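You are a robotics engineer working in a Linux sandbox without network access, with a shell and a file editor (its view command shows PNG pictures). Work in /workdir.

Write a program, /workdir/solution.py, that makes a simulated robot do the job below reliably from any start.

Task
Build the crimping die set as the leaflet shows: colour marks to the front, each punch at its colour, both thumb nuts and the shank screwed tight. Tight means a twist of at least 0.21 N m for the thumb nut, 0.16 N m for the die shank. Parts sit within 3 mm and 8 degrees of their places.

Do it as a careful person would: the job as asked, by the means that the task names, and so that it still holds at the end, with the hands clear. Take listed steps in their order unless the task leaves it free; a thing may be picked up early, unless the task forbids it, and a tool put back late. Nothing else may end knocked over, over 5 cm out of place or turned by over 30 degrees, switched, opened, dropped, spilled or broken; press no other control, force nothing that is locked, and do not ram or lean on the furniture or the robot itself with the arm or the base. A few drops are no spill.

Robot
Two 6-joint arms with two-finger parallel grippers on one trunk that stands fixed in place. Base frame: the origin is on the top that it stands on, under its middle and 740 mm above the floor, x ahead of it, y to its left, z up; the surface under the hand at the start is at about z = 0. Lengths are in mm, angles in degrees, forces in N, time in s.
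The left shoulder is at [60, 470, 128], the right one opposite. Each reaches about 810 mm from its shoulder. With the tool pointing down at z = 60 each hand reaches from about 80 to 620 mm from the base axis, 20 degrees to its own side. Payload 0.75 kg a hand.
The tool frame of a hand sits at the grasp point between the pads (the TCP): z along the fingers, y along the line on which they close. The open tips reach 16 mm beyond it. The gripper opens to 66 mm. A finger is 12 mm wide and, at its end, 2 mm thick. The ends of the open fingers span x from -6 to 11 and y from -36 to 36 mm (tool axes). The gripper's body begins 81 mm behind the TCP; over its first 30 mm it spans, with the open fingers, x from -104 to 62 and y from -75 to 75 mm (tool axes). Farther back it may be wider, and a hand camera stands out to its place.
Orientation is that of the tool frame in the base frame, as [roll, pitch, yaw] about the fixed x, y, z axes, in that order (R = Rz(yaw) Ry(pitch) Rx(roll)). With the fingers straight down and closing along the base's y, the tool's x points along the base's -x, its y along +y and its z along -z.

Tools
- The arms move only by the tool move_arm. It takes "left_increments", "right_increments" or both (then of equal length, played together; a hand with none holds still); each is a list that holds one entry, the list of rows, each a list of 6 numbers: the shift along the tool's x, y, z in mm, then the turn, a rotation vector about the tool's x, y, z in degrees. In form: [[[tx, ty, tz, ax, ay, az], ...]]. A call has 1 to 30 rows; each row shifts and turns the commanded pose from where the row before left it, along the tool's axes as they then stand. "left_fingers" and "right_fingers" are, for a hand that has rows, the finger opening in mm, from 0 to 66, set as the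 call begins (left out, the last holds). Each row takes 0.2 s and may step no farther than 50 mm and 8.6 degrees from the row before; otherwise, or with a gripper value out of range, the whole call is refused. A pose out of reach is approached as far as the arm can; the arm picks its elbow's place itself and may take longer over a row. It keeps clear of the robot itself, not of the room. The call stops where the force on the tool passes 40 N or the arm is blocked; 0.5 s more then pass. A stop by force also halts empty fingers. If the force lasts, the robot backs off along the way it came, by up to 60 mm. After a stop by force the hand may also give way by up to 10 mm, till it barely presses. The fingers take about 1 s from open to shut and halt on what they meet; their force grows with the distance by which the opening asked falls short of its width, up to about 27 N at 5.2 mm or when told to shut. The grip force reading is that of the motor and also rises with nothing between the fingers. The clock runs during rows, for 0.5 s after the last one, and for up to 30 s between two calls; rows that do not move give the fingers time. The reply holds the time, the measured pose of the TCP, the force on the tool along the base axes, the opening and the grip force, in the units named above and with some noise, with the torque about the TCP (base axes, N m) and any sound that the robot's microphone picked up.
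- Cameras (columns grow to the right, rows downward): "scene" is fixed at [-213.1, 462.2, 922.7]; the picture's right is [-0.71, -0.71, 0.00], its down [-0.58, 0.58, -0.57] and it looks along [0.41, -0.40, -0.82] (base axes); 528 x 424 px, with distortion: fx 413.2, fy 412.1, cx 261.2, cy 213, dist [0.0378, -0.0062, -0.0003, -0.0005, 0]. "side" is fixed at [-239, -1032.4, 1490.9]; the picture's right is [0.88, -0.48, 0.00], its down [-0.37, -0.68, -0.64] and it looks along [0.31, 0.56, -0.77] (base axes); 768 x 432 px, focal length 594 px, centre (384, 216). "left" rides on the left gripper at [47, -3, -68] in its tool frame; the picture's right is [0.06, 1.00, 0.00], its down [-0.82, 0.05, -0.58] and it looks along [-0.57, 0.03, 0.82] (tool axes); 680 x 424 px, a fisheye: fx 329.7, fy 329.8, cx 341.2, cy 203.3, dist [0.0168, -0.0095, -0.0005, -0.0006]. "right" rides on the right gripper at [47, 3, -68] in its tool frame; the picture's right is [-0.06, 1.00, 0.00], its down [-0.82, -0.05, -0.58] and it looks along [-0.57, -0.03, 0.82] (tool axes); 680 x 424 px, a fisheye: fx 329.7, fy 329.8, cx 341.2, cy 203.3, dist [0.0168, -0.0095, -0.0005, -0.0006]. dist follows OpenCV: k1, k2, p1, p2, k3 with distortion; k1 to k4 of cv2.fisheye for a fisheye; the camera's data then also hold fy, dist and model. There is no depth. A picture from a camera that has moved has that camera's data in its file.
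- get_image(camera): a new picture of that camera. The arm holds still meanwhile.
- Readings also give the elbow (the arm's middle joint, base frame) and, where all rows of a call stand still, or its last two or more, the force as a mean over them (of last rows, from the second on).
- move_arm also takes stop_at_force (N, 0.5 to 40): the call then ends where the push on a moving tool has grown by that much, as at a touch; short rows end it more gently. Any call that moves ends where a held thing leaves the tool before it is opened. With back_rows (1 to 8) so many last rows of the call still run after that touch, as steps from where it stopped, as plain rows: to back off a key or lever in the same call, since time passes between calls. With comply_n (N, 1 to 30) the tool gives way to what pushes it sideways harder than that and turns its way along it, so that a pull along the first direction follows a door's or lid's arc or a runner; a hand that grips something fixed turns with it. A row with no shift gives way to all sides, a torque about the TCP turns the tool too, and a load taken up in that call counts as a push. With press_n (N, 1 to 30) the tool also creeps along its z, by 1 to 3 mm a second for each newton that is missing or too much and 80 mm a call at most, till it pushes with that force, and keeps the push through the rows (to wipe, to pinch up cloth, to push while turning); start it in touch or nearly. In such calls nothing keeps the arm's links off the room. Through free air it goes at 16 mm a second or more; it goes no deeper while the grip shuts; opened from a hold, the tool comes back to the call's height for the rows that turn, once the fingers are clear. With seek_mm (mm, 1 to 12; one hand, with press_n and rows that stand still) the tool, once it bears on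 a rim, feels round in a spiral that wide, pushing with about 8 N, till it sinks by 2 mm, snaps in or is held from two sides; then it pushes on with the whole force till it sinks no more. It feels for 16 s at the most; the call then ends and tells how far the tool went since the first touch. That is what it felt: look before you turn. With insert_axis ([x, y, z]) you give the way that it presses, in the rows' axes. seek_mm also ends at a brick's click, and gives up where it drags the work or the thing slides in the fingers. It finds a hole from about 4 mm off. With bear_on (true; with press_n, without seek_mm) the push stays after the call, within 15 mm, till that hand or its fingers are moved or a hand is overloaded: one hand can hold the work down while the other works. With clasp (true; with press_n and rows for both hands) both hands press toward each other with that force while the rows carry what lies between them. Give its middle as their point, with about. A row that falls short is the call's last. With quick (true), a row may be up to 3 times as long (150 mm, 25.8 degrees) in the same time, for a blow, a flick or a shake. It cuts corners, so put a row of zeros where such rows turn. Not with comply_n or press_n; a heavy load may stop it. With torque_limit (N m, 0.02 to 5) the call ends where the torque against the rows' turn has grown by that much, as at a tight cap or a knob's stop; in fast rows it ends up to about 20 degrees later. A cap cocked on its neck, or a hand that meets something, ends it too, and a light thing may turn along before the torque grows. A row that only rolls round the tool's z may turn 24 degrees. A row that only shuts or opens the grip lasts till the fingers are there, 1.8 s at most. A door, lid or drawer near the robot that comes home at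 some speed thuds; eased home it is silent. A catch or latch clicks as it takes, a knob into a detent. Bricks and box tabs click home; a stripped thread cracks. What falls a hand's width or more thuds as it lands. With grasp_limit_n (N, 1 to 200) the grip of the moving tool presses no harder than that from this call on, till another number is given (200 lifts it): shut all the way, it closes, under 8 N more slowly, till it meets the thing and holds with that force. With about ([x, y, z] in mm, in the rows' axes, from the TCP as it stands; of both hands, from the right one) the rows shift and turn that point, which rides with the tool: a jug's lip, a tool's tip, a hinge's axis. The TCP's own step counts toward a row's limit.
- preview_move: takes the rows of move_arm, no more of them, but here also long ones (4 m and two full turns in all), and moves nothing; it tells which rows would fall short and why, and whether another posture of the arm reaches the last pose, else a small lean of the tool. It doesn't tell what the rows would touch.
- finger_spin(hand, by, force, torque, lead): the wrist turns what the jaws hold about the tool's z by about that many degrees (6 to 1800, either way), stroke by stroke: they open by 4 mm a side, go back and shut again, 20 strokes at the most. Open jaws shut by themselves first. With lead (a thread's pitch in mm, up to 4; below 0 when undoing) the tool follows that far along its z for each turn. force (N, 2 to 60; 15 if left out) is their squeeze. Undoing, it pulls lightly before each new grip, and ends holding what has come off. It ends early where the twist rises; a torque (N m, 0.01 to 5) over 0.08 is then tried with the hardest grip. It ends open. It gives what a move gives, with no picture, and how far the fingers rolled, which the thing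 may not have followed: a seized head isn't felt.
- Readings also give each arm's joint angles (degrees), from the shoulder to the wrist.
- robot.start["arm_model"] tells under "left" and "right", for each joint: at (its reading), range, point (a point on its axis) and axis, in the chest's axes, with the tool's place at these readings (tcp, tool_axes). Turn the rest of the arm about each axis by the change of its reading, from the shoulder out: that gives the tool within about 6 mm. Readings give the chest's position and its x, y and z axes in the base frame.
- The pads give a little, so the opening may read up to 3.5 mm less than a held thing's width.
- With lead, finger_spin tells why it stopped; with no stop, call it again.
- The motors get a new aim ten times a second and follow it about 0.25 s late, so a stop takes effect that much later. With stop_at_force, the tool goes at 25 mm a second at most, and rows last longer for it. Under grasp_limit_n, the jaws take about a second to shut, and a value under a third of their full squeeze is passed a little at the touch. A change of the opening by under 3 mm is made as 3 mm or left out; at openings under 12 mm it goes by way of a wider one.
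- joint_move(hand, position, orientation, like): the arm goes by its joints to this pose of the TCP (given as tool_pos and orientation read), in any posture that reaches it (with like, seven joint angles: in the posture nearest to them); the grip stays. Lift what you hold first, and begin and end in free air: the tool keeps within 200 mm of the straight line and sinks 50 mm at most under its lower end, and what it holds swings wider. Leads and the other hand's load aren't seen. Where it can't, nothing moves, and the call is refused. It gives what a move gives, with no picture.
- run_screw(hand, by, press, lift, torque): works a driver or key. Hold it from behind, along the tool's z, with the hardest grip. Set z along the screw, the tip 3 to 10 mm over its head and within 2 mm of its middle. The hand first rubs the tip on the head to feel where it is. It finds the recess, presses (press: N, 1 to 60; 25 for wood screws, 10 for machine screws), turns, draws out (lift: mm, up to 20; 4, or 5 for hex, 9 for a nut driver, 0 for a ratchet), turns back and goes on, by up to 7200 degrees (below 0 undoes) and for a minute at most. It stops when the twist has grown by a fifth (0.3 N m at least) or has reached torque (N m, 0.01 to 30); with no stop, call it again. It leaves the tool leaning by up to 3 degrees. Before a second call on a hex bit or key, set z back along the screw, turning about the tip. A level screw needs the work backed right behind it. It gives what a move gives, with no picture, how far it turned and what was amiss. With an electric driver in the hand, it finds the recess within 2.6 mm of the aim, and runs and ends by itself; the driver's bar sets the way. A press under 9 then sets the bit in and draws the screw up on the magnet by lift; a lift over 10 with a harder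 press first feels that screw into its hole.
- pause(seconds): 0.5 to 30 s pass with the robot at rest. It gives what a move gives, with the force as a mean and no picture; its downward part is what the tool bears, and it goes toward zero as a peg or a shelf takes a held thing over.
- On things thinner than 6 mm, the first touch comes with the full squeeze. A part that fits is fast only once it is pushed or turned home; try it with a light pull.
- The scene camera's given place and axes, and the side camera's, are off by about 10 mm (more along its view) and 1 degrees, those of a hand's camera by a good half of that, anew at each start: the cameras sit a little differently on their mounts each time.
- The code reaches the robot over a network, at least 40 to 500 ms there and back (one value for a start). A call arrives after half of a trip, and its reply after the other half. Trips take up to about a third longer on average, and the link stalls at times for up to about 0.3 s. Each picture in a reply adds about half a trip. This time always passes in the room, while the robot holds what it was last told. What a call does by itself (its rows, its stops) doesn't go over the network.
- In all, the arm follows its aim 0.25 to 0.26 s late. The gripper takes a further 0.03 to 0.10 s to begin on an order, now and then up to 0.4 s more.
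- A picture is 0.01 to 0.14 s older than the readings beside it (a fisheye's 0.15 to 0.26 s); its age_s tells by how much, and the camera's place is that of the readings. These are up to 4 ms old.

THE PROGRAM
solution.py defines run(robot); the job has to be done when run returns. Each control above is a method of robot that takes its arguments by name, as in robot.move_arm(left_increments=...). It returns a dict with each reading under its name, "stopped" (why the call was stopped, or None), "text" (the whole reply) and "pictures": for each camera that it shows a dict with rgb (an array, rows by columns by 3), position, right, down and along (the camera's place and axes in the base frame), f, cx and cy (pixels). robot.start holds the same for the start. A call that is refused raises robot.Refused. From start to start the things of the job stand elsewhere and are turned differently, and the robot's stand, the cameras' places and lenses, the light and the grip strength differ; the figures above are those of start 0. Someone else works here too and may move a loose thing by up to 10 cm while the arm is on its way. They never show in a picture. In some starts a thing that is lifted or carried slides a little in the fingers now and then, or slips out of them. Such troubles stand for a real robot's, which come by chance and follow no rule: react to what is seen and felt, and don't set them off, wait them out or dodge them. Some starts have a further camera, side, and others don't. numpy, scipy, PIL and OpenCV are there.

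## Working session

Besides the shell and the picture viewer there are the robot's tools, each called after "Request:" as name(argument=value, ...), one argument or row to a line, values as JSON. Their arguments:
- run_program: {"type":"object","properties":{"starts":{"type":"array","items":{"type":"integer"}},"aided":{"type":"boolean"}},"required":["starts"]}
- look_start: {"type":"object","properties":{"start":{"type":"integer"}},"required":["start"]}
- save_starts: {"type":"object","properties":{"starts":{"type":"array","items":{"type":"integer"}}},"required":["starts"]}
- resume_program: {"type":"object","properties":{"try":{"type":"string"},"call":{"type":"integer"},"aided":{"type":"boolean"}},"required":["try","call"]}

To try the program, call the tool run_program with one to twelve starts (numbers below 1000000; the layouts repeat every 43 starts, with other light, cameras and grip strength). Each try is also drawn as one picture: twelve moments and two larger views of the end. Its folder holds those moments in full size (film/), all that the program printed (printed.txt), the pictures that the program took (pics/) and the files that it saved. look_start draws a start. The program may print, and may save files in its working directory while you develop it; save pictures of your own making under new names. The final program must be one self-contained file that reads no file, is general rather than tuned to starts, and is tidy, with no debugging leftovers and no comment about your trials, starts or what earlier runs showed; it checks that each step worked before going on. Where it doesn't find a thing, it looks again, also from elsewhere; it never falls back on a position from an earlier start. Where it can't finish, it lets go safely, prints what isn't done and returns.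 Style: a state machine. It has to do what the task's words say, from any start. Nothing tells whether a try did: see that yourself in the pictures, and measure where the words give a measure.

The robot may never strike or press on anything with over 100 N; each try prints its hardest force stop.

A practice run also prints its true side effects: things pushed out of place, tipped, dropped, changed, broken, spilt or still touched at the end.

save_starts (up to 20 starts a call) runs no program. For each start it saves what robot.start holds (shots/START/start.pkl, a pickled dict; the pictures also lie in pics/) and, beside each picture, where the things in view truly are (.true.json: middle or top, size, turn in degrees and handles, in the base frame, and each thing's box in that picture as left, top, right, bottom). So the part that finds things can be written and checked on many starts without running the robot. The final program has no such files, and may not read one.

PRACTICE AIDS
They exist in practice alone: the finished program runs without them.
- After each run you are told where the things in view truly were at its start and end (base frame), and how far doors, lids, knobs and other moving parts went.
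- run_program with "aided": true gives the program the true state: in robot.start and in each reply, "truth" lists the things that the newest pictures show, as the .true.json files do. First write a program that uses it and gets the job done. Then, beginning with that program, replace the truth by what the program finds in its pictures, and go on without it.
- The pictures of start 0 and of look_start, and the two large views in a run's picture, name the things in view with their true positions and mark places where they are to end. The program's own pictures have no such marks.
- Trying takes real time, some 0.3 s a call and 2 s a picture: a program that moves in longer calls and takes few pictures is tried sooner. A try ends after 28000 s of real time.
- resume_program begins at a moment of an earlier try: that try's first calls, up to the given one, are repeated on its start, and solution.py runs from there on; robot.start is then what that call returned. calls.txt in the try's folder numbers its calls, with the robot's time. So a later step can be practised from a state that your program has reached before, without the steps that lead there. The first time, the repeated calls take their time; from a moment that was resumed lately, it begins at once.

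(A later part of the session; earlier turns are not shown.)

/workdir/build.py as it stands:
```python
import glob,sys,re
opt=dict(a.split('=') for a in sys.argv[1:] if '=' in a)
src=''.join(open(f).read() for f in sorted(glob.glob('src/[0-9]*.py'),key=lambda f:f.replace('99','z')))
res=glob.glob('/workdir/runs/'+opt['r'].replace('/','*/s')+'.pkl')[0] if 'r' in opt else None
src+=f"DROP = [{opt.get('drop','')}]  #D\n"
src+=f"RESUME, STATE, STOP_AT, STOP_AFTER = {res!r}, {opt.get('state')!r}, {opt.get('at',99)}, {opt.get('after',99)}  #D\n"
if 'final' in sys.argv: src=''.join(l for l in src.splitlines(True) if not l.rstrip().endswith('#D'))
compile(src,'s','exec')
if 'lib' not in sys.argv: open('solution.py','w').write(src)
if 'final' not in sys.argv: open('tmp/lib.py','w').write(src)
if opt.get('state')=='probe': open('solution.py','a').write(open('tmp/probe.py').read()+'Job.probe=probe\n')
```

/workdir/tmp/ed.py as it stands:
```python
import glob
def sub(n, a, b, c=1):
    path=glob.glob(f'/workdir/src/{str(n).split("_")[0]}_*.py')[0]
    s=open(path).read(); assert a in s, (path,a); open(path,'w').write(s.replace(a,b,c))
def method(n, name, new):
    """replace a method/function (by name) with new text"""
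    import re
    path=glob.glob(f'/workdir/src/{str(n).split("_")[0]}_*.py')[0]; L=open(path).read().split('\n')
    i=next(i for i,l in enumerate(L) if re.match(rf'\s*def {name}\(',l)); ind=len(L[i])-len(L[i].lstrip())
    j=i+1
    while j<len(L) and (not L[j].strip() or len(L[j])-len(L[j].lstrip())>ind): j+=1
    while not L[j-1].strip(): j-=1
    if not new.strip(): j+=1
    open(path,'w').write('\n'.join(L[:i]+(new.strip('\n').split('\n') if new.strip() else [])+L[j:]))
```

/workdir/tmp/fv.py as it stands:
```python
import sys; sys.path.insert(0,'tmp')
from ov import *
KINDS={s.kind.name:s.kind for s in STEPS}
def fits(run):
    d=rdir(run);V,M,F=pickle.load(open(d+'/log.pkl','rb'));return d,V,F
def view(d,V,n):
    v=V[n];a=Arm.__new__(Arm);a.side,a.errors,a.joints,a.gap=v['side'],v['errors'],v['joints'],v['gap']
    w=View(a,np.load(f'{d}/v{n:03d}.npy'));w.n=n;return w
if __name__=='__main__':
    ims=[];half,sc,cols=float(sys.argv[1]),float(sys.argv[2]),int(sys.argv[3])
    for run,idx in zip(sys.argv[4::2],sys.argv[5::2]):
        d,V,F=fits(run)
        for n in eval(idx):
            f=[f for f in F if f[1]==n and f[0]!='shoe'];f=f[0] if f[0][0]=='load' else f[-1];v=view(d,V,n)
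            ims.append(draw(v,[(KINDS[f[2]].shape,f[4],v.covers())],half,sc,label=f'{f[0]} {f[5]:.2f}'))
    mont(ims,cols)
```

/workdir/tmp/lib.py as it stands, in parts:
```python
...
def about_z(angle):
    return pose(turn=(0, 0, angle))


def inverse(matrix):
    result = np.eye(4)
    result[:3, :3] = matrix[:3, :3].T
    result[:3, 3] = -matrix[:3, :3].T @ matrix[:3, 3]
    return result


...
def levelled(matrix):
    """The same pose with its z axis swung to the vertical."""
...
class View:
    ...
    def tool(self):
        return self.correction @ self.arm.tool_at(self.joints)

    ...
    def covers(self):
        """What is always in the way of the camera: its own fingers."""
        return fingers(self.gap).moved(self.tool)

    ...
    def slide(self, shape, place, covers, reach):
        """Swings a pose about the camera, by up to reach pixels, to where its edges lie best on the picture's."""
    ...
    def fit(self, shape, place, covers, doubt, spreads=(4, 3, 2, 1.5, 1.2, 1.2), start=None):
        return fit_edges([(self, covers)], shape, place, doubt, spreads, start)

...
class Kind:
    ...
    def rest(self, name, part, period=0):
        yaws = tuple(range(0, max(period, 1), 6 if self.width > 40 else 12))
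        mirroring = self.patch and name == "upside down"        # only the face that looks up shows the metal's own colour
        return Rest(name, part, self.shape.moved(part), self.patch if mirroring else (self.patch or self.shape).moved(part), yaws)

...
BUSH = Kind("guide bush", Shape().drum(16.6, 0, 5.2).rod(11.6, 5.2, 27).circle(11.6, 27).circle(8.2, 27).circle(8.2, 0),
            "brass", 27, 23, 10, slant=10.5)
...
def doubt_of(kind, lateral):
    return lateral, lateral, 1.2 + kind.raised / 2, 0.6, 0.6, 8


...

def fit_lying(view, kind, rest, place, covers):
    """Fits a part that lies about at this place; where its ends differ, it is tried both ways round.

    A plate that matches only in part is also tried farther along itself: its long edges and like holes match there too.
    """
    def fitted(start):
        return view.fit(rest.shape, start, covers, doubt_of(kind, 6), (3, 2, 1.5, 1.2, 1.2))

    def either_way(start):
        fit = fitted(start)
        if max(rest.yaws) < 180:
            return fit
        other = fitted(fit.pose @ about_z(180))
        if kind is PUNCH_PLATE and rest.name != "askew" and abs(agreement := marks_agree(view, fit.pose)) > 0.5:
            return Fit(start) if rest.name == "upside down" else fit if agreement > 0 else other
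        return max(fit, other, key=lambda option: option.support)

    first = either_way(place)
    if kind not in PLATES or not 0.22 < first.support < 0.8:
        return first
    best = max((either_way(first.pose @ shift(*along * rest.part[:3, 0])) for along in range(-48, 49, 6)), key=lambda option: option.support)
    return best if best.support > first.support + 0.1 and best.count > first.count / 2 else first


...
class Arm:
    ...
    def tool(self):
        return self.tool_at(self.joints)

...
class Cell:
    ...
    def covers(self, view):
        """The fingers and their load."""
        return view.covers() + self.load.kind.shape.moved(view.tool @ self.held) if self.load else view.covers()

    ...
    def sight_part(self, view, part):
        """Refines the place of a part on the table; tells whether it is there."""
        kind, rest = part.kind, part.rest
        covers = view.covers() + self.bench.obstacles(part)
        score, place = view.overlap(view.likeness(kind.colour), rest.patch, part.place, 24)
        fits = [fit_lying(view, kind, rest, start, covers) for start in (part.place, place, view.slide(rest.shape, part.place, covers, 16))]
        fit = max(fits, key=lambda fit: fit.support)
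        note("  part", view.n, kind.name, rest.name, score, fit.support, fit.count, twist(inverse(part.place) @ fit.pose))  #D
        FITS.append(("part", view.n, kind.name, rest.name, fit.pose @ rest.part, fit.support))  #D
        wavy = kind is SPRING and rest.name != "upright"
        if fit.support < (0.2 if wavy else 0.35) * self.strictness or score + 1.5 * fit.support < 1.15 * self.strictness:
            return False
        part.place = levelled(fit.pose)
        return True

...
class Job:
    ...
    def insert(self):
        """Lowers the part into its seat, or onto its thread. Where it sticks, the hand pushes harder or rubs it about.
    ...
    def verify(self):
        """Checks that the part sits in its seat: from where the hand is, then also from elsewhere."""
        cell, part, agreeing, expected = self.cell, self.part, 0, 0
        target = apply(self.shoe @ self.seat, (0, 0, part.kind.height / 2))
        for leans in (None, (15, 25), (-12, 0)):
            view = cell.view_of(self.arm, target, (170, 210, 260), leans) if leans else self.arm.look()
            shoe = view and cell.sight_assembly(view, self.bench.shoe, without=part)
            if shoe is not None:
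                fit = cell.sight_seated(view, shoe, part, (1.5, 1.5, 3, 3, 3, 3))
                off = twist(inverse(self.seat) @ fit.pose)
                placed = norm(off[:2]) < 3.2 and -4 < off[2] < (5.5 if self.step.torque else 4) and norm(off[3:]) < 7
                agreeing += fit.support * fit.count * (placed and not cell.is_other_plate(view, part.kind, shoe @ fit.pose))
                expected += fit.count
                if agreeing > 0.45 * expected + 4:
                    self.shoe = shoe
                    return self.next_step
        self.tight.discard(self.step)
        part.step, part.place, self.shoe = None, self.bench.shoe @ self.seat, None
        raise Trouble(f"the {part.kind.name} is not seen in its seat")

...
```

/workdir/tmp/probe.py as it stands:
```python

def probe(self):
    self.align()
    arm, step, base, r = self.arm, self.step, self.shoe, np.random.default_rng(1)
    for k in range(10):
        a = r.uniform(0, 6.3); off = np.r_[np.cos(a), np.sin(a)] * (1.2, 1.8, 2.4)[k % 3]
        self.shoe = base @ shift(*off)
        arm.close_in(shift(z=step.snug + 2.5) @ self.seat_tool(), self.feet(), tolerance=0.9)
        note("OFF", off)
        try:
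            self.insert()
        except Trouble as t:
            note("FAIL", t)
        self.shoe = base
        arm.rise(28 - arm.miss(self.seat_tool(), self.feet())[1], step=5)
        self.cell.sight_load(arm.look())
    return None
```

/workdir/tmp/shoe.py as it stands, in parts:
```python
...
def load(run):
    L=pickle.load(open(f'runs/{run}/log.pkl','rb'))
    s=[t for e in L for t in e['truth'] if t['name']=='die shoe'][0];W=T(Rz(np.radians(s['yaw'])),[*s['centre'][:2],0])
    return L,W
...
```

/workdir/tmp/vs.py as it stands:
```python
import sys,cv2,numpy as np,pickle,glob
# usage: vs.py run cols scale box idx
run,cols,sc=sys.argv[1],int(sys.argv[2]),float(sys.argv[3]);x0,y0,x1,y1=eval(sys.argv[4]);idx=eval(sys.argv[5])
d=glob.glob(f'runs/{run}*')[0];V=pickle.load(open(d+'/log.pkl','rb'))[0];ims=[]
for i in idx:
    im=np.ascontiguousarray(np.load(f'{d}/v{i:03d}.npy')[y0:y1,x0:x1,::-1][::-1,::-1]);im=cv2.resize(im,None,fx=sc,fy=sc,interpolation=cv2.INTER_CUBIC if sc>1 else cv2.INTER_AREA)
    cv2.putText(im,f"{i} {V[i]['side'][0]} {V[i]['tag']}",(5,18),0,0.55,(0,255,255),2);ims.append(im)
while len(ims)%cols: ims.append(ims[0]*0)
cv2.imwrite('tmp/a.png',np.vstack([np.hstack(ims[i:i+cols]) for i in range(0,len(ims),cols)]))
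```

```bash
cd /workdir; f=runs/057_start53/notes.txt; n=$(grep -n "not seen in its seat" $f | cut -d: -f1); sed -n "$((n-16)),$((n+6))p" $f | cut -c1-420 | grep -v "^   close"; grep -h "seated.*guide bush" runs/05[457]*/notes.txt | tr -d '[]' | awk '{printf "%s/%s ", $5,$9}'; echo; python - <<'E'
import pickle
V=pickle.load(open('runs/057_start53/log.pkl','rb'))[0]
for n in (202,203,204,205,208,212):
    print(n,[(x['name'],x['centre'],x['tilt']) for x in V[n]['truth'] if x['name'] in('guide bush','die spring') and x['centre'][0]<200])
V=pickle.load(open('runs/057_start52/log.pkl','rb'))[0]
for n in range(64,96,2):
    print(n,[(x['centre'],x['tilt'],x['yaw']) for x in V[n]['truth'] if x['name']=='strip guide' and x['centre'][2]!=32],end=';')
E
grep "^plan strip\|identify strip" runs/057_start52/notes.txt | cut -c1-150; python tmp/fv.py 75 2 4 057_start53 "[203,204,205]"  057_start52 "[73,88,135]"  057_start51 "[135]" 2>&1 | tail -1
```

```text
   lower g1.9/7.0:1 g0.9/-1.0:1
  load 201 1.27 0.64 1.27 0.64 81 [ 0.   0.  -0.  -0.   0.1 -0. ]
  shoe 201 0.71 288 [-0.  -0.2 -0.1 -0.1 -0.1 -0.1]
== insert t=1856 calls=1264
   lower g0.5/37.4:3 g1.1/34.2:0 g0.8/32.4:1 g0.5/25.8:4 g0.5/19.0:4 g0.6/11.5:3 g0.2/6.4:7 g0.1/6.1:13
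  load 202 1.25 0.72 1.25 0.72 57 [-0.6 -0.1  0.7  0.4  0.   0. ]
  left 0.61 2.43
== release t=1863 calls=1273
== verify t=1870 calls=1278
  shoe 203 0.64 269 [ 0.   0.2 -1.2  0.1 -0.2  0. ]
  seated 203 guide bush 0.62 82 [-0.7 -0.6  4.2  0.6  0.2]
  shoe 204 0.69 359 [ 0.2  0.2 -0.9  0.1 -0.1 -0.3]
  seated 204 guide bush 0.61 87 [-0.6 -0.5  4.1  3.3 -0.1]
  shoe 205 0.64 503 [-0.2 -0.1 -0.4 -0.3 -0.1  0.1]
  seated 205 guide bush 0.79 82 [-0.  -0.1  2.7 -0.3  0.9]
TROUBLE the guide bush is not seen in its seat
== recover t=1874 calls=1283
  shoe again 206 0.70 855 [ 0.4 -0.2 -0.1 -0.1 -0.  -0. ]
== choose t=1882 calls=1287
== search t=1882 calls=1287
on shoe guide bush [208, 209, 210, 211, 212] [('upright', 0.64, array([76.3,  0.5, 86.7]), array([-0.,  0.,  1.])), ('upright', 0.21, array([-76.9,   0.7,  84.7]), array([-0., -0.,  1.]))]
== next_step t=1908 calls=1300
0.65/3.2 0.70/2.1 0.70/0.5 0.71/2.1 0.55/3.4 0.58/2.6 0.61/2.6 0.62/3. 0.58/3.9 0.77/2.7 0.80/2.7 0.64/1.7 0.57/1.5 0.65/2. 0.85/1.3 0.64/2.7 0.74/1.4 0.61/3. 0.67/2.2 0.66/1.6 0.55/3.3 0.65/2.6 0.65/4.9 0.68/1.7 0.92/3.6 0.65/2.5 0.69/1.9 0.73/3. 0.55/1.4 0.78/3.2 0.73/3.5 0.62/4.2 0.61/4.1 0.79/2.7 0.56/3.2 
202 [('die spring', [149.0, -122.0, 47.0], 0), ('guide bush', [155.0, 395.0, 14.0], 102)]
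203 [('die spring', [149.0, -122.0, 47.0], 0), ('guide bush', [155.0, 395.0, 14.0], 102)]
204 [('die spring', [149.0, -122.0, 47.0], 0), ('guide bush', [155.0, 395.0, 14.0], 102)]
205 [('die spring', [149.0, -122.0, 47.0], 0), ('guide bush', [155.0, 395.0, 14.0], 102)]
208 [('die spring', [149.0, -122.0, 47.0], 0), ('guide bush', [155.0, 395.0, 14.0], 102)]
212 [('die spring', [149.0, -122.0, 47.0], 0), ('guide bush', [155.0, 395.0, 14.0], 102)]
64 [([429.0, 9.0, 10.0], 0, -105.0), ([204.0, -79.0, 10.0], 180, -36.0)];66 [([407.0, 27.0, 7.0], 90, -90.0), ([204.0, -79.0, 10.0], 180, -36.0)];68 [([407.0, 27.0, 7.0], 90, -90.0), ([204.0, -79.0, 10.0], 180, -36.0)];70 [([407.0, 27.0, 7.0], 90, -90.0), ([204.0, -79.0, 10.0], 180, -36.0)];72 [([264.0, -113.0, 80.0], 90, 167.0), ([204.0, -79.0, 10.0], 180, -36.0)];74 [([262.0, -115.0, 26.0], 90, -79.0), ([204.0, -79.0, 10.0], 180, -36.0)];76 [([262.0, -113.0, 72.0], 90, -107.0), ([204.0, -79.0, 10.0], 180, -36.0)];78 [([108.0, 1.0, 26.0], 90, 119.0), ([204.0, -79.0, 10.0], 180, -36.0)];80 [([108.0, 1.0, 26.0], 90, 119.0), ([204.0, -79.0, 10.0], 180, -36.0)];82 [([108.0, 1.0, 26.0], 90, 119.0), ([204.0, -79.0, 10.0], 180, -36.0)];84 [([219.0, 86.0, 81.0], 88, -35.0), ([204.0, -79.0, 10.0], 180, -36.0)];86 [([218.0, 87.0, 26.0], 90, 149.0), ([204.0, -79.0, 10.0], 180, -36.0)];88 [([218.0, 87.0, 26.0], 90, 149.0), ([204.0, -79.0, 10.0], 180, -36.0)];90 [([218.0, 87.0, 26.0], 90, 149.0), ([204.0, -79.0, 10.0], 180, -36.0)];92 [([220.0, 111.0, 81.0], 90, -16.0), ([204.0, -79.0, 10.0], 180, -36.0)];94 [([222.0, 112.0, 26.0], 90, 59.0), ([204.0, -79.0, 10.0], 180, -36.0)];plan strip guide upright [181.1 -78.2] right 5.17 None [265.4  49.6  22. ] [ 69.4  48.5  49.5  -2.6  80.6 -12.4]
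identify strip guide [61, 62] [('upside down', 0.8), ('upside down', 0.76), ('upright', 0.67), ('on its side', 0.48), ('on its side', 0.39), ('upside 
plan strip guide upright [425.9  12.9] right 6.44 None [265.4  49.6  22. ] [ 68.3  39.6  66.7   0.5  62.8 -14.6]
identify strip guide [67, 68] [('on its side', 0.68), ('upside down', 0.42), ('upside down', 0.37), ('upside down', 0.35), ('upright', 0.31), ('on its
plan strip guide on its side [402.8  29.8] right 40.90 on end [ 260.  -100.5   26. ] [ 86.9  20.5 117.8 -70.4  61.5 134.6]
plan strip guide on end [ 260. -110.] right 15.66 upright [ 260. -132.    0.] [45.2 36.4 85.8 23.1 85.6 39.9]
plan strip guide on end [ 259.8 -106.7] right 31.31 on end [101.2   8.2  26. ] [ 82.3  23.1  94.    6.5  52.4 -39.8]
identify strip guide [79, 80] [('on end', 0.65), ('on end', 0.63), ('on end', 0.49), ('on end', 0.35), ('on end', 0.34), ('on end', 0.31), ('on its si
plan strip guide on end [103.6  -1. ] left 30.08 on end [224.2  83.2  26. ] [-63.4  25.2  90.3  -8.5  74.1 -30.5]
identify strip guide [86, 87] [('on end', 0.76), ('on end', 0.76), ('on end', 0.67), ('on end', 0.63), ('on end', 0.48), ('on its side', 0.29), ('upsi
plan strip guide on end [215.2  87.6] left 15.86 upright [216. 110.   0.] [-79.5  38.4  81.4  21.8  90.4  34.7]
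plan strip guide on end [219.1  87.2] left 26.26 on end [220.8 118.2  26. ] [-66.2  15.2 104.9  -1.7  59.2  54.2]
identify strip guide [94, 95] [('on end', 0.69), ('on end', 0.69), ('on end', 0.68), ('on end', 0.65), ('on end', 0.5), ('on end', 0.43), ('on its sid
plan strip guide on end [218.5 114.6] left 17.83 upright [216. 110.   0.] [-78.7  36.   83.8  19.9  86.7  35.4]
identify strip guide [101, 102] [('upright', 0.7), ('upside down', 0.62), ('on its side', 0.43), ('on its side', 0.4), ('on its side', 0.3), ('upside 
plan strip guide upright [215.3 112.3] left 5.27 None [265.4  49.6  22. ] [-63.5  28.8  84.4  -1.7  66.2  32.5]
plan strip guide upside down [201.4 -76.3] right 41.25 on end [ 264.8 -118.2   26. ] [  38.5   17.7  119.3   63.7   56.6 -124. ]
plan strip guide on end [ 260. -110.] right 18.47 upright [ 260. -110.    0.] [ 80.6  18.4 116.1 -48.8  47.9 -64.8]
plan strip guide upright [ 260. -110.] right 6.37 None [340.9  42.5  22. ] [ 60.7  46.   54.8   1.7  68.7 -22.2]
IndexError: list index out of range
```

View /workdir/tmp/a.png

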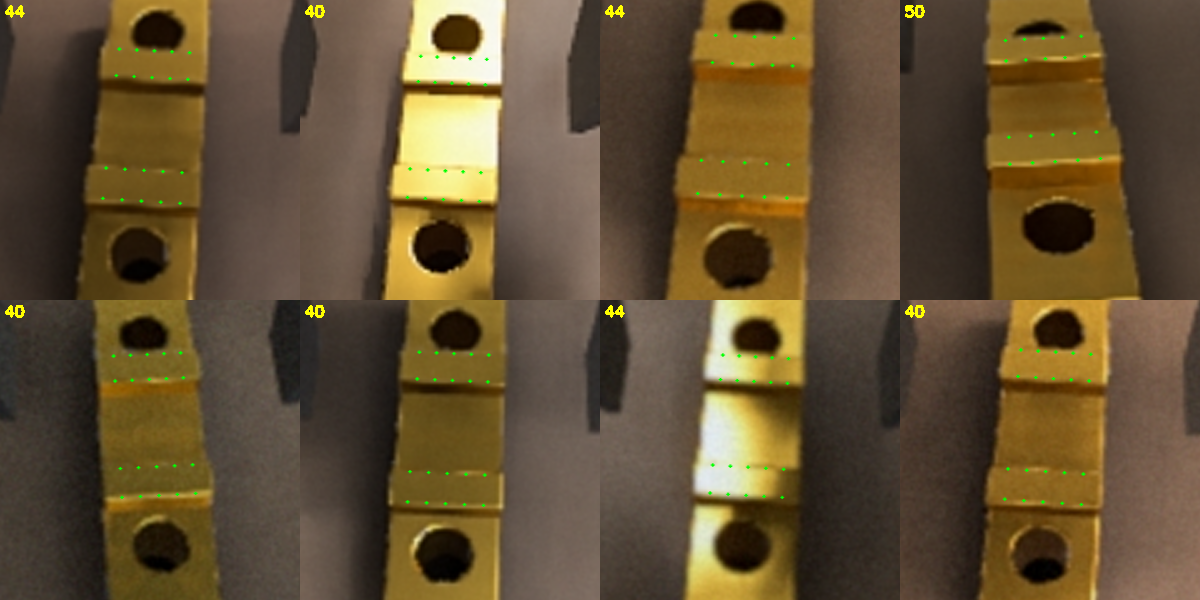

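```bash
cd /workdir/tmp; cat > e.py <<'E'
from ed import *
sub('4b','def fit_lying(view, kind, rest, place, covers):\n    """Fits a part that lies about at this place; where its ends differ, it is tried both ways round.',
 'def fit_lying(view, kind, rest, place, covers, trust=0.0):\n    """Fits a part that lies about at this place. Where its ends differ, it is turned about if that fits better by more than trust.')
sub('4b','''        return max(fit, other, key=lambda option: option.support)

    first''','''        return other if other.support > fit.support + trust else fit

    first''')
sub(8,'fits = [fit_lying(view, kind, rest, start, covers) for start in (part.place, place, view.slide(rest.shape, part.place, covers, 16))]',
 'starts = part.place, place, view.slide(rest.shape, part.place, covers, 16)\n        fits = [fit_lying(view, kind, rest, start, covers, trust=0.25) for start in starts]')
sub(9,'-4 < off[2] < (5.5 if self.step.torque else 4)','-4 < off[2] < (5.5 if self.step.torque or part.kind is BUSH else 4)')
E
python e.py; cd ..; python build.py after=60 drop=110,111,112,114,115,116; cat > tmp/t72.py <<'E'
import sys; sys.path.insert(0,'tmp')
from fv import *
for run in ('057_start49','057_start50','057_start51','057_start52','057_start53'):
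    d,V,F=fits(run);o=[]
    for f in F:
        if f[0]=='part' and f[3]!='upright' and f[3]!='askew' and f[2] in('strip guide','anvil','guide bush'):
            K=KINDS[f[2]];rest=[r for r in K.rests if r.name==f[3]][0]
            if max(rest.yaws)<180: continue
            v=view(d,V,f[1]);p=levelled(f[4]@inverse(rest.part))
            a,b=[v.fit(rest.shape,s,v.covers(),doubt_of(K,6),(3,2,1.5,1.2,1.2)).support for s in (p,p@about_z(180))]
            o.append(f'{f[2][-4:]}.{f[3][-3:]}{a-b:+.2f}')
    print(run,*o)
E
python tmp/t72.py
```

```text
057_start49 uide.ide+0.63 uide.ide+0.54 uide.ide+0.61 uide.ide+0.52 uide.end+0.27 uide.end+0.15 bush.ing+0.53 bush.ing+0.60 bush.ing+0.47 bush.ing+0.49
057_start50 uide.end+0.26 uide.end+0.36 uide.end+0.24 uide.end+0.16 uide.ide+0.58 uide.ide+0.53 uide.end+0.42 uide.end+0.40 uide.end+0.22 uide.end+0.13 bush.ing+0.51 bush.ing+0.48 bush.ing+0.51 bush.ing+0.42 bush.ing+0.44 bush.ing+0.54 bush.ing+0.47 bush.ing+0.53
057_start51 nvil.ide+0.17 nvil.ide+0.37 nvil.ide+0.34 nvil.ide+0.21 nvil.end+0.23 nvil.end+0.24 nvil.end+0.01 nvil.end+0.08 uide.ide+0.50 uide.ide+0.42 uide.end+0.37 uide.end+0.29 uide.end+0.20 uide.end+0.12 bush.ing+0.55 bush.ing+0.63 bush.ing+0.51 bush.ing+0.51 bush.ing+0.37 bush.ing+0.38
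057_start52 nvil.ide+0.32 nvil.ide+0.45 nvil.end+0.00 nvil.end+0.07 uide.ide+0.61 uide.ide+0.65 uide.end+0.04 uide.end+0.49 uide.end+0.34 uide.end+0.19 uide.end+0.15 uide.end+0.08 uide.end+0.29 uide.end+0.29 uide.end+0.00 uide.end+0.18 uide.end+0.00 uide.end+0.11 bush.ing+0.39 bush.ing+0.45 bush.ing+0.57 bush.ing+0.38
057_start53 uide.ide+0.55 uide.ide+0.55 uide.end+0.41 uide.end+0.30 uide.end+0.03 uide.end+0.26 uide.ide+0.50 uide.ide+0.62 uide.ide+0.51 uide.ide+0.45 uide.end+0.00 uide.end+0.03 bush.ing+0.56 bush.ing+0.52 bush.ing+0.43 bush.ing+0.40 bush.ing+0.48 bush.ing+0.50 bush.ing+0.51 bush.ing+0.53
```

Request:
run_program(
  starts=[54,55,56,57,58],
  aided=true,
)

```text
start 54: the program ran to its end; ended at 2208 s after 1281 calls; force stops 0; side effects: none; picture: runs/058_start54/film.png
truly, at the start (base frame, mm): die shoe middle [312.0, -67.0, 63.0], turned 87.0 degrees; anvil middle [325.0, 254.0, 12.0], turned 136.0 degrees; strip guide middle [133.0, -49.0, 10.0], turned 21.0 degrees; stop post middle [366.0, 157.0, 20.0], turned 16.0 degrees; die spring middle [548.0, 144.0, 25.0], turned -124.0 degrees; guide bush middle [349.0, 371.0, 14.0], turned 117.0 degrees; strip guide middle [315.0, 191.0, 10.0], turned -8.0 degrees; stop post middle [210.0, -117.0, 20.0], turned 54.0 degrees; die spring middle [407.0, 231.0, 25.0], turned -180.0 degrees; guide bush middle [79.0, 289.0, 14.0], turned -136.0 degrees; punch plate middle [419.0, 96.0, 6.0], turned -92.0 degrees; wire punch middle [283.0, -384.0, 26.0], turned -83.0 degrees; sleeve punch middle [273.0, -301.0, 26.0], turned -82.0 degrees; trim punch middle [278.0, -342.0, 26.0], turned -82.0 degrees; top plate middle [432.0, -230.0, 11.0], turned -77.0 degrees; thumb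 nut middle [240.0, -225.0, 8.0], turned -36.0 degrees
truly, at the end (base frame, mm): die shoe middle [312.0, -66.0, 63.0], turned 87.0 degrees; anvil middle [312.0, -66.0, 34.0], turned -93.0 degrees; strip guide middle [274.0, -64.0, 32.0], turned 87.0 degrees; stop post middle [310.0, -115.0, 42.0], turned -35.0 degrees; die spring middle [309.0, -142.0, 47.0], turned -125.0 degrees; guide bush middle [317.0, 9.0, 86.0], turned 86.0 degrees; strip guide middle [350.0, -69.0, 32.0], turned -94.0 degrees; stop post middle [315.0, -19.0, 42.0], turned 67.0 degrees; die spring middle [316.0, 9.0, 47.0], turned 131.0 degrees; guide bush middle [308.0, -143.0, 86.0], turned -93.0 degrees; punch plate middle [312.0, -68.0, 83.0], turned 87.0 degrees; wire punch middle [310.0, -92.0, 77.0], turned -13.0 degrees; sleeve punch middle [310.0, -261.0, 22.0], turned -10.0 degrees; trim punch middle [278.0, -342.0, 26.0], turned -83.0 degrees; top plate middle [432.0, -230.0, 11.0], turned -77.0 degrees; thumb nut middle [240.0, -225.0, 8.0], turned -36.0 degrees
lift: DROP red punch
lift: DROP yellow punch
search: the yellow punch was not found
search: the yellow punch was not found
search: the yellow punch was not found
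search: the yellow punch was not found
search: the yellow punch was not found
search: the yellow punch was not found
search: the yellow punch was not found
Not done: yellow punch, green punch, top plate, thumb nut, thumb nut, shank

start 55: the program ran to its end; ended at 1773 s after 1089 calls; force stops 4, the hardest at 48 N; side effects: none; picture: runs/058_start55/film.png
truly, at the start (base frame, mm): die shoe middle [216.0, -154.0, 63.0], turned -75.0 degrees; anvil middle [17.0, -100.0, 12.0], turned 40.0 degrees; strip guide middle [265.0, 196.0, 10.0], turned 59.0 degrees; stop post middle [314.0, 345.0, 20.0], turned 180.0 degrees; die spring middle [275.0, 110.0, 25.0], turned 24.0 degrees; guide bush middle [350.0, 229.0, 14.0], turned -15.0 degrees; strip guide middle [181.0, 155.0, 10.0], turned 174.0 degrees; stop post middle [120.0, 260.0, 20.0], turned -141.0 degrees; die spring middle [208.0, 216.0, 25.0], turned -88.0 degrees; guide bush middle [111.0, 209.0, 14.0], turned 57.0 degrees; punch plate middle [370.0, 19.0, 6.0], turned 90.0 degrees; wire punch middle [198.0, -451.0, 26.0], turned -78.0 degrees; sleeve punch middle [181.0, -368.0, 26.0], turned -78.0 degrees; trim punch middle [189.0, -410.0, 26.0], turned -78.0 degrees; top plate middle [345.0, -237.0, 11.0], turned -97.0 degrees; thumb nut middle [260.0, -313.0, 8.0], turned -85.0 degrees
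truly, at the end (base frame, mm): die shoe middle [215.0, -154.0, 63.0], turned -75.0 degrees; anvil middle [215.0, -154.0, 34.0], turned 106.0 degrees; strip guide middle [179.0, -164.0, 32.0], turned 104.0 degrees; stop post middle [203.0, -108.0, 42.0], turned 151.0 degrees; die spring middle [235.0, -227.0, 47.0], turned 166.0 degrees; guide bush middle [195.0, -81.0, 86.0], turned -29.0 degrees; strip guide middle [252.0, -145.0, 32.0], turned 106.0 degrees; stop post middle [228.0, -201.0, 42.0], turned 174.0 degrees; die spring middle [196.0, -81.0, 47.0], turned -122.0 degrees; guide bush middle [235.0, -227.0, 86.0], turned -179.0 degrees; punch plate middle [215.0, -153.0, 83.0], turned -75.0 degrees; wire punch middle [209.0, -129.0, 77.0], turned -135.0 degrees; sleeve punch middle [211.0, -317.0, 22.0], turned -1.0 degrees; trim punch middle [189.0, -410.0, 26.0], turned -78.0 degrees; top plate middle [345.0, -237.0, 11.0], turned -97.0 degrees; thumb nut middle [260.0, -313.0, 8.0], turned -85.0 degrees
approach: the spring is not where it was
lift: DROP red punch
lift: DROP yellow punch
search: the right arm was stopped on its way
approach: the yellow punch is not where it was
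search: the right arm was stopped on its way
search: the right arm was stopped on its way
search: the right arm was stopped on its way
search: the yellow punch was not found
search: the yellow punch was not found
Not done: yellow punch, green punch, top plate, thumb nut, thumb nut, shank

start 56: the program ran to its end; ended at 3208 s after 1913 calls; force stops 0; side effects: none; picture: runs/058_start56/film.png
truly, at the start (base frame, mm): die shoe middle [238.0, -50.0, 63.0], turned -90.0 degrees; anvil middle [95.0, 59.0, 12.0], turned -72.0 degrees; strip guide middle [381.0, -24.0, 10.0], turned -141.0 degrees; stop post middle [388.0, 315.0, 20.0], turned -168.0 degrees; die spring middle [209.0, 227.0, 25.0], turned -68.0 degrees; guide bush middle [545.0, 259.0, 14.0], turned -19.0 degrees; strip guide middle [236.0, 384.0, 10.0], turned 34.0 degrees; stop post middle [145.0, -90.0, 20.0], turned 161.0 degrees; die spring middle [120.0, 155.0, 25.0], turned -83.0 degrees; guide bush middle [114.0, 344.0, 14.0], turned -67.0 degrees; punch plate middle [437.0, 142.0, 6.0], turned -5.0 degrees; wire punch middle [127.0, -242.0, 26.0], turned -96.0 degrees; sleeve punch middle [135.0, -158.0, 26.0], turned -96.0 degrees; trim punch middle [131.0, -200.0, 26.0], turned -96.0 degrees; top plate middle [377.0, -214.0, 11.0], turned 91.0 degrees; thumb nut middle [297.0, -250.0, 8.0], turned -81.0 degrees
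truly, at the end (base frame, mm): die shoe middle [238.0, -50.0, 63.0], turned -90.0 degrees; anvil middle [238.0, -50.0, 34.0], turned -90.0 degrees; strip guide middle [276.0, -50.0, 32.0], turned -90.0 degrees; stop post middle [238.0, -98.0, 42.0], turned 134.0 degrees; die spring middle [238.0, -127.0, 47.0], turned -38.0 degrees; guide bush middle [238.0, 26.0, 86.0], turned -48.0 degrees; strip guide middle [200.0, -50.0, 32.0], turned -90.0 degrees; stop post middle [238.0, -2.0, 42.0], turned 179.0 degrees; die spring middle [239.0, 25.0, 47.0], turned -95.0 degrees; guide bush middle [238.0, -126.0, 86.0], turned 169.0 degrees; punch plate middle [239.0, -49.0, 83.0], turned -90.0 degrees; wire punch middle [240.0, -25.0, 77.0], turned -142.0 degrees; sleeve punch middle [239.0, -49.0, 77.0], turned -16.0 degrees; trim punch middle [240.0, -73.0, 77.0], turned 122.0 degrees; top plate middle [238.0, -50.0, 110.0], turned 89.0 degrees; thumb nut middle [238.0, 26.0, 117.0], turned 94.0 degrees
approach: the strip guide is not where it was
lift: DROP red punch
lift: DROP yellow punch
lift: DROP green punch
lift: DROP thumb nut
lift: the right arm was stopped on its way
set_down: the right arm was stopped
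recover: the right arm was stopped
recover: the right arm was stopped
recover: the right arm was stopped
recover: the right arm was stopped
lift: the right arm was stopped
lift: DROP shank
lift: the right arm was stopped
The die set is built.

start 57: the program ran to its end; ended at 1344 s after 899 calls; force stops 0; side effects: none; picture: runs/058_start57/film.png
truly, at the start (base frame, mm): die shoe middle [292.0, -154.0, 63.0], turned -170.0 degrees; anvil middle [438.0, 194.0, 12.0], turned -167.0 degrees; strip guide middle [418.0, 340.0, 10.0], turned -156.0 degrees; stop post middle [151.0, 210.0, 20.0], turned 34.0 degrees; die spring middle [538.0, 280.0, 25.0], turned 164.0 degrees; guide bush middle [254.0, 338.0, 14.0], turned 88.0 degrees; strip guide middle [172.0, -13.0, 10.0], turned 20.0 degrees; stop post middle [209.0, 123.0, 20.0], turned -170.0 degrees; die spring middle [206.0, 222.0, 25.0], turned -95.0 degrees; guide bush middle [288.0, 117.0, 14.0], turned 58.0 degrees; punch plate middle [396.0, 34.0, 6.0], turned -98.0 degrees; wire punch middle [178.0, -339.0, 26.0], turned -52.0 degrees; sleeve punch middle [359.0, -326.0, 22.0], turned 33.0 degrees; trim punch middle [152.0, -306.0, 26.0], turned -52.0 degrees; top plate middle [454.0, -220.0, 11.0], turned -90.0 degrees; thumb nut middle [323.0, -265.0, 8.0], turned 160.0 degrees
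truly, at the end (base frame, mm): die shoe middle [292.0, -154.0, 63.0], turned -170.0 degrees; anvil middle [292.0, -155.0, 34.0], turned -170.0 degrees; strip guide middle [285.0, -117.0, 32.0], turned -171.0 degrees; stop post middle [245.0, -163.0, 42.0], turned -82.0 degrees; die spring middle [217.0, -167.0, 47.0], turned 55.0 degrees; guide bush middle [367.0, -141.0, 86.0], turned 130.0 degrees; strip guide middle [298.0, -192.0, 32.0], turned 10.0 degrees; stop post middle [339.0, -146.0, 42.0], turned 124.0 degrees; die spring middle [367.0, -141.0, 47.0], turned -126.0 degrees; guide bush middle [217.0, -168.0, 86.0], turned 39.0 degrees; punch plate middle [293.0, -154.0, 83.0], turned -170.0 degrees; wire punch middle [157.0, -391.0, 22.0], turned 5.0 degrees; sleeve punch middle [359.0, -326.0, 22.0], turned 33.0 degrees; trim punch middle [152.0, -306.0, 26.0], turned -52.0 degrees; top plate middle [454.0, -220.0, 11.0], turned -90.0 degrees; thumb nut middle [323.0, -265.0, 8.0], turned 160.0 degrees
lift: DROP red punch
search: the red punch was not found
choose: no way to move the red punch
choose: no way to move the red punch
choose: no way to move the red punch
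choose: no way to move the red punch
choose: no way to move the red punch
choose: no way to move the red punch
Not done: red punch, yellow punch, green punch, top plate, thumb nut, thumb nut, shank

start 58: the program ran to its end; ended at 1388 s after 811 calls; force stops 0; side effects: none; picture: runs/058_start58/film.png
truly, at the start (base frame, mm): die shoe middle [185.0, 152.0, 63.0], turned 131.0 degrees; anvil middle [155.0, 344.0, 12.0], turned -52.0 degrees; strip guide middle [301.0, 316.0, 10.0], turned 148.0 degrees; stop post middle [362.0, 391.0, 20.0], turned -125.0 degrees; die spring middle [412.0, 395.0, 25.0], turned -96.0 degrees; guide bush middle [388.0, 238.0, 14.0], turned 100.0 degrees; strip guide middle [340.0, 70.0, 10.0], turned 46.0 degrees; stop post middle [475.0, 425.0, 20.0], turned 113.0 degrees; die spring middle [477.0, 314.0, 25.0], turned -128.0 degrees; guide bush middle [237.0, 312.0, 14.0], turned 169.0 degrees; punch plate middle [467.0, 91.0, 6.0], turned -101.0 degrees; wire punch middle [188.0, -249.0, 26.0], turned -106.0 degrees; sleeve punch middle [211.0, -168.0, 26.0], turned -106.0 degrees; trim punch middle [200.0, -209.0, 26.0], turned -106.0 degrees; top plate middle [266.0, -64.0, 11.0], turned 11.0 degrees; thumb nut middle [432.0, -201.0, 8.0], turned -109.0 degrees
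truly, at the end (base frame, mm): die shoe middle [185.0, 152.0, 63.0], turned 131.0 degrees; anvil middle [185.0, 152.0, 34.0], turned -49.0 degrees; strip guide middle [214.0, 177.0, 32.0], turned 131.0 degrees; stop post middle [153.0, 188.0, 42.0], turned -4.0 degrees; die spring middle [136.0, 209.0, 47.0], turned -140.0 degrees; guide bush middle [235.0, 95.0, 86.0], turned 79.0 degrees; strip guide middle [157.0, 126.0, 32.0], turned 130.0 degrees; stop post middle [216.0, 115.0, 42.0], turned 64.0 degrees; die spring middle [235.0, 95.0, 47.0], turned -163.0 degrees; guide bush middle [135.0, 209.0, 86.0], turned 169.0 degrees; punch plate middle [186.0, 153.0, 83.0], turned 131.0 degrees; wire punch middle [202.0, 135.0, 77.0], turned -138.0 degrees; sleeve punch middle [324.0, 189.0, 7.0], turned -33.0 degrees; trim punch middle [198.0, -210.0, 26.0], turned -106.0 degrees; top plate middle [266.0, -64.0, 11.0], turned 11.0 degrees; thumb nut middle [432.0, -201.0, 8.0], turned -109.0 degrees
lift: DROP red punch
lift: DROP yellow punch
set_down: the left arm was stopped on its way
choose: no way to move the yellow punch
choose: no way to move the yellow punch
choose: no way to move the yellow punch
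choose: no way to move the yellow punch
choose: no way to move the yellow punch
choose: no way to move the yellow punch
Not done: yellow punch, green punch, top plate, thumb nut, thumb nut, shank
```

```bash
cd /workdir; python - <<'E'
import pickle,glob,json
for s in (54,55,57,58):
    V=pickle.load(open(f'runs/058_start{s}/log.pkl','rb'))[0];last={}
    for v in V:
        for x in v['truth'] or []:
            if 'punch' in x['name'] and 'plate' not in x['name']: last[x['name']]=(x['centre'],x['tilt'])
    print(s,len(V),last)
seen={}
for f in glob.glob('shots/*/**/*.true.json',recursive=True):
    s=int(f.split('/')[1]);t=json.load(open(f));t=t['things'] if isinstance(t,dict) and 'things' in t else t
    for x in t:
        if isinstance(x,dict) and 'punch' in x['name'] and 'plate' not in x['name']: seen.setdefault(s,{})[x['name']]=(x.get('centre') or x.get('middle'))[2],x.get('tilt')
print(sorted(seen)); print({s:v for s,v in seen.items() if any(abs(a[0]-26)>1 for a in v.values())})
E
grep -h "punch" runs/058_start57/notes.txt | grep "found\|identify\|plan" | grep -v plate | cut -c1-200 | head; tail -5 runs/042_start14/notes.txt | cut -c1-200
```

```text
54 319 {'wire punch': ([310.0, -92.0, 77.0], 0), 'sleeve punch': ([310.0, -261.0, 22.0], 180), 'trim punch': ([278.0, -342.0, 26.0], 0)}
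55 223 {'wire punch': ([209.0, -129.0, 77.0], 0), 'sleeve punch': ([211.0, -317.0, 22.0], 180), 'trim punch': ([189.0, -410.0, 26.0], 0)}
57 170 {'wire punch': ([157.0, -391.0, 22.0], 180), 'sleeve punch': ([359.0, -326.0, 22.0], 0), 'trim punch': ([152.0, -306.0, 26.0], 0)}
58 144 {'wire punch': ([202.0, 135.0, 77.0], 0), 'sleeve punch': ([324.0, 189.0, 7.0], 82), 'trim punch': ([198.0, -210.0, 26.0], 0)}
[0, 1, 2, 3, 4, 5, 6, 7, 8, 9, 10, 11, 12, 13, 14, 15, 16, 17, 18, 19, 20, 21, 22, 23, 24, 25, 30, 44, 46, 48, 50, 52, 54, 56, 58, 60, 62, 64, 66, 68, 70, 72, 73, 74, 87, 89, 91, 93, 95, 97, 99, 101, 103, 105, 107, 109, 111, 113, 115, 116, 117, 130, 132, 134, 136, 159]
{14: {'wire punch': (26.0, 0), 'sleeve punch': (22.0, 0), 'trim punch': (26.0, 0)}}
found red punch upright 0.90 [ 182.8 -342.6    0.5] -0.00
found yellow punch upright 0.86 [ 364.3 -330.5    0.9] -0.00
found green punch upright 0.79 [ 157.  -309.2   -1. ] -0.00
plan red punch upright [ 182.8 -342.6] right 0.04 None [ 322.2 -154.6   55. ] [50.7 14.4 94.7 -0.5 72.7  8.1]
TROUBLE the red punch was not found
found red punch lying 0.44 [ 182.3 -398.6   -0.6] 167.35
identify red punch [168, 169] [('askew', 0.48), ('askew', 0.48), ('askew', 0.47), ('askew', 0.46), ('lying', 0.24), ('lying', 0.19), ('lying', 0.17)]
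TROUBLE the punch plate sticks 6 mm beside its seat and 25 mm over it
== recover t=1105 calls=881
== put_down t=1112 calls=887
TROUBLE no place to put the punch plate down
== recover t=1112 calls=887
```

```bash
cd /workdir; for s in 55 56 58; do echo "--- $s"; f=runs/058_start$s/notes.txt; case $s in 55) p="DROP yellow";; 56) p="DROP thumb";; 58) p="DROP red";; esac; n=$(grep -n "$p" $f | head -1 | cut -d: -f1); tail -n +$n $f | grep "^plan\|identify\|TROUBLE\|^found\|STOPPED\|LOST" | cut -c1-215 | head -$([ $s = 56 ] && echo 19 || echo 14); done
```

```text
--- 55
TROUBLE DROP yellow punch
LOST yellow punch [ 173.2 -393.8  141.4] [ 218.3 -110.1  141.4]
found yellow punch upright 0.42 [ 477.5 -377.7   -1. ] -0.00
identify yellow punch [150, 151] []
found yellow punch upright 0.43 [ 600.5 -376.4   -0.8] -0.00
STOPPED right move_arm stopped in row 17 (right hand): the force on the tool passed its limit at 48 N (the readings are from after the stop); the commanded pose is now the measured one []
TROUBLE the right arm was stopped on its way
plan yellow punch upright [ 600.5 -376.4] right 0.15 None [ 219.9 -153.8   55. ] [ 62.5   3.9 108.7   1.9  69.6 -41.9]
TROUBLE the yellow punch is not where it was
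STOPPED right move_arm stopped in row 15 (right hand): the force on the tool passed its limit at 40 N (the readings are from after the stop); the commanded pose is now the measured one []
TROUBLE the right arm was stopped on its way
STOPPED right move_arm stopped in row 14 (right hand): the force on the tool passed its limit at 40 N (the readings are from after the stop); the commanded pose is now the measured one []
TROUBLE the right arm was stopped on its way
STOPPED right move_arm stopped in row 8 (right hand): the force on the tool passed its limit at 40 N (the readings are from after the stop); the commanded pose is now the measured one []
--- 56
TROUBLE DROP thumb nut
LOST thumb nut [ 306.6 -237.5   98.7] [189.8  65.2  98.7]
found thumb nut upside down 0.69 [ 317.4 -168.8    0. ] -0.00
identify thumb nut [197, 198] [('upside down', 0.52), ('upright', 0.37), ('lying', 0.24), ('lying', 0.21), ('lying', 0.2), ('lying', 0.2), ('lying', 0.19)]
plan thumb nut upright [ 235.8 -340.3] right 0.00 None [ 240.8 -124.1  109. ] [63.4  8.4 98.5 -2.5 73.4  1.4]
STOPPED right move_arm stopped in row 1 (right hand): the held thing left the tool; the commanded pose is now the measured one []
TROUBLE the right arm was stopped on its way
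LOST thumb nut [ 240.8 -339.7   49.2] [291.6  -1.2  49.2]
found thumb nut upright 0.85 [ 238.  -344.     0.2] 0.00
identify thumb nut [203, 204] [('upright', 0.7), ('lying', 0.25), ('upside down', 0.24), ('upside down', 0.23), ('lying', 0.21), ('lying', 0.2), ('lying', 0.18)]
plan thumb nut upright [ 238.3 -343.8] right 0.00 None [ 240.8 -124.1  109. ] [63.4  8.4 98.5 -2.5 73.4  1.4]
STOPPED right move_arm stopped in row 30 (right hand): the torque grew by the amount asked; the commanded pose is now the measured one []
plan thumb nut upside down [ 317.1 -168.5] right 44.09 lying [ 80.  -72.9  16. ] [ 103.8   12.   138.4 -112.1   35.1  142.5]
STOPPED right move_arm None ["right hand out of reach, approached as far as the arm can: row 1 (row 1: the arm would meet the robot's body; short by 14.0 mm and 1.0 degrees)"]
TROUBLE the right arm was stopped
STOPPED right move_arm None ["right hand out of reach, approached as far as the arm can: row 1 (row 1: the arm would meet the robot's body; short by 13.0 mm and 1.0 degrees)"]
TROUBLE the right arm was stopped
STOPPED right move_arm None ["right hand out of reach, approached as far as the arm can: row 1 (row 1: the arm would meet the robot's body; short by 13.0 mm and 1.0 degrees)"]
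TROUBLE the right arm was stopped
--- 58
TROUBLE DROP red punch
LOST red punch [ 163.7 -250.   106.7] [-284.8  283.1  106.7]
found red punch lying 0.43 [ 139.1 -182.    -0.5] -69.18
identify red punch [112, 113] [('askew', 0.57), ('askew', 0.56), ('askew', 0.55), ('askew', 0.54), ('lying', 0.27), ('lying', 0.24), ('lying', 0.2)]
plan red punch askew [ 150.  -212.3] left 11.34 lying [263.1 187.1   4. ] [-31.8  22.5 108.8 -28.9  72.2 136.7]
plan red punch lying [282. 198.] left 0.61 None [207.5 132.4  55. ] [-49.4  -7.9 138.7 -70.8  36.4 105.1]
plan yellow punch upright [ 214.4 -170. ] left 7.14 None [192. 154.  55.] [-73.2 -11.1 130.7  17.8  41.5 -32.6]
TROUBLE DROP yellow punch
LOST yellow punch [ 236.8 -186.   136.3] [-286.   189.2  136.3]
found yellow punch upright 0.47 [ 174.9 -130.3   -0.1] 0.00
identify yellow punch [129, 130] [('askew', 0.56), ('askew', 0.55), ('askew', 0.55), ('askew', 0.55), ('lying', 0.3), ('lying', 0.25), ('lying', 0.16)]
plan yellow punch askew [ 162.5 -104.2] left 55.86 lying [300.9 187.1   4. ] [-45.1  36.5  84.5  -6.2  94.7 -10.9]
STOPPED left move_arm stopped in row 29 (left hand): the held thing left the tool; the commanded pose is now the measured one []
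TROUBLE the left arm was stopped on its way
```

```bash
cd /workdir; f=runs/058_start55/notes.txt; n=$(grep -n "DROP yellow" $f | head -1 | cut -d: -f1); tail -n +$n $f | sed -n 4,22p | cut -c1-130 | grep -v "^== [cr]"; python - <<'E'
import pickle,numpy as np,sys
sys.path.insert(0,'tmp')
from fv import *
np.set_printoptions(precision=0,suppress=True)
d,V,F=fits('058_start55')
for n in range(143,166): 
    v=view(d,V,n);print(n,round(V[n]['t']),v.tool[:3,3],end='; ')
E
echo; f=runs/058_start58/notes.txt; n=$(grep -n "set_down t" $f | tail -1 | cut -d: -f1); tail -n +$n $f | grep -v "^== [cr]" | cut -c1-200 | sed -n 4,12p; python tmp/vs.py 058_start55 3 0.6 0,0,680,424 "[146,149,150,151,152,153]"
```

```text
== search t=1260 calls=905
found yellow punch upright 0.42 [ 477.5 -377.7   -1. ] -0.00
identify yellow punch [150, 151] []
on shoe yellow punch [154, 155, 156, 157, 158] [('upright', 0.16, array([-0.4, -0.1, 76.9]), array([-0.,  0.,  1.]))]
found yellow punch upright 0.43 [ 600.5 -376.4   -0.8] -0.00
STOPPED right move_arm stopped in row 17 (right hand): the force on the tool passed its limit at 48 N (the readings are from after
TROUBLE the right arm was stopped on its way
plan yellow punch upright [ 600.5 -376.4] right 0.15 None [ 219.9 -153.8   55. ] [ 62.5   3.9 108.7   1.9  69.6 -41.9]
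== approach t=1397 calls=944
  part 163 yellow punch upright 0.00 0.00 35 [-0.3 -0.3 -0.   0.  -0.   0. ]
TROUBLE the yellow punch is not where it was
== search t=1404 calls=948
STOPPED right move_arm stopped in row 15 (right hand): the force on the tool passed its limit at 40 N (the readings are from after
TROUBLE the right arm was stopped on its way
143 1229 [ 211. -133.  155.]; 144 1234 [ 186. -369.  108.]; 145 1237 [ 187. -368.   74.]; 146 1252 [ 187. -368.  119.]; 147 1267 [ 185. -351.  173.]; 148 1271 [  34. -300.  202.]; 149 1275 [ 179. -278.  177.]; 150 1280 [ 440. -344.   97.]; 151 1285 [ 450. -417.   97.]; 152 1289 [ 260. -401.  178.]; 153 1299 [ 236. -456.  161.]; 154 1306 [ 142. -215.  179.]; 155 1311 [173. -67. 183.]; 156 1320 [ 319. -157.  179.]; 157 1332 [276. -52. 154.]; 158 1334 [236. -62. 171.]; 159 1371 [ 223. -351.  177.]; 160 1375 [ 393. -351.  179.]; 161 1380 [ 514. -301.  184.]; 162 1388 [508. -93. 182.]; 163 1402 [ 607. -344.  161.]; 164 1410 [ 603. -395.  179.]; 165 1413 [ 504. -381.  174.]; 
LOST yellow punch [339.1 145.4  99.9] [-103.1 -105.4   99.9]
== search t=1293 calls=782
on shoe yellow punch [139, 140, 141, 142, 143] [('askew', 0.51, array([ -61.7, -131.3,    4.9]), array([0.6, 0.8, 0.2])), ('askew', 0.51, array([ -61.8, -131.7,    4.5]), array([0.6, 0.8, 0.2])), ('as
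TROUBLE no way to move the yellow punch
TROUBLE no way to move the yellow punch
TROUBLE no way to move the yellow punch
TROUBLE no way to move the yellow punch
TROUBLE no way to move the yellow punch
TROUBLE no way to move the yellow punch
```

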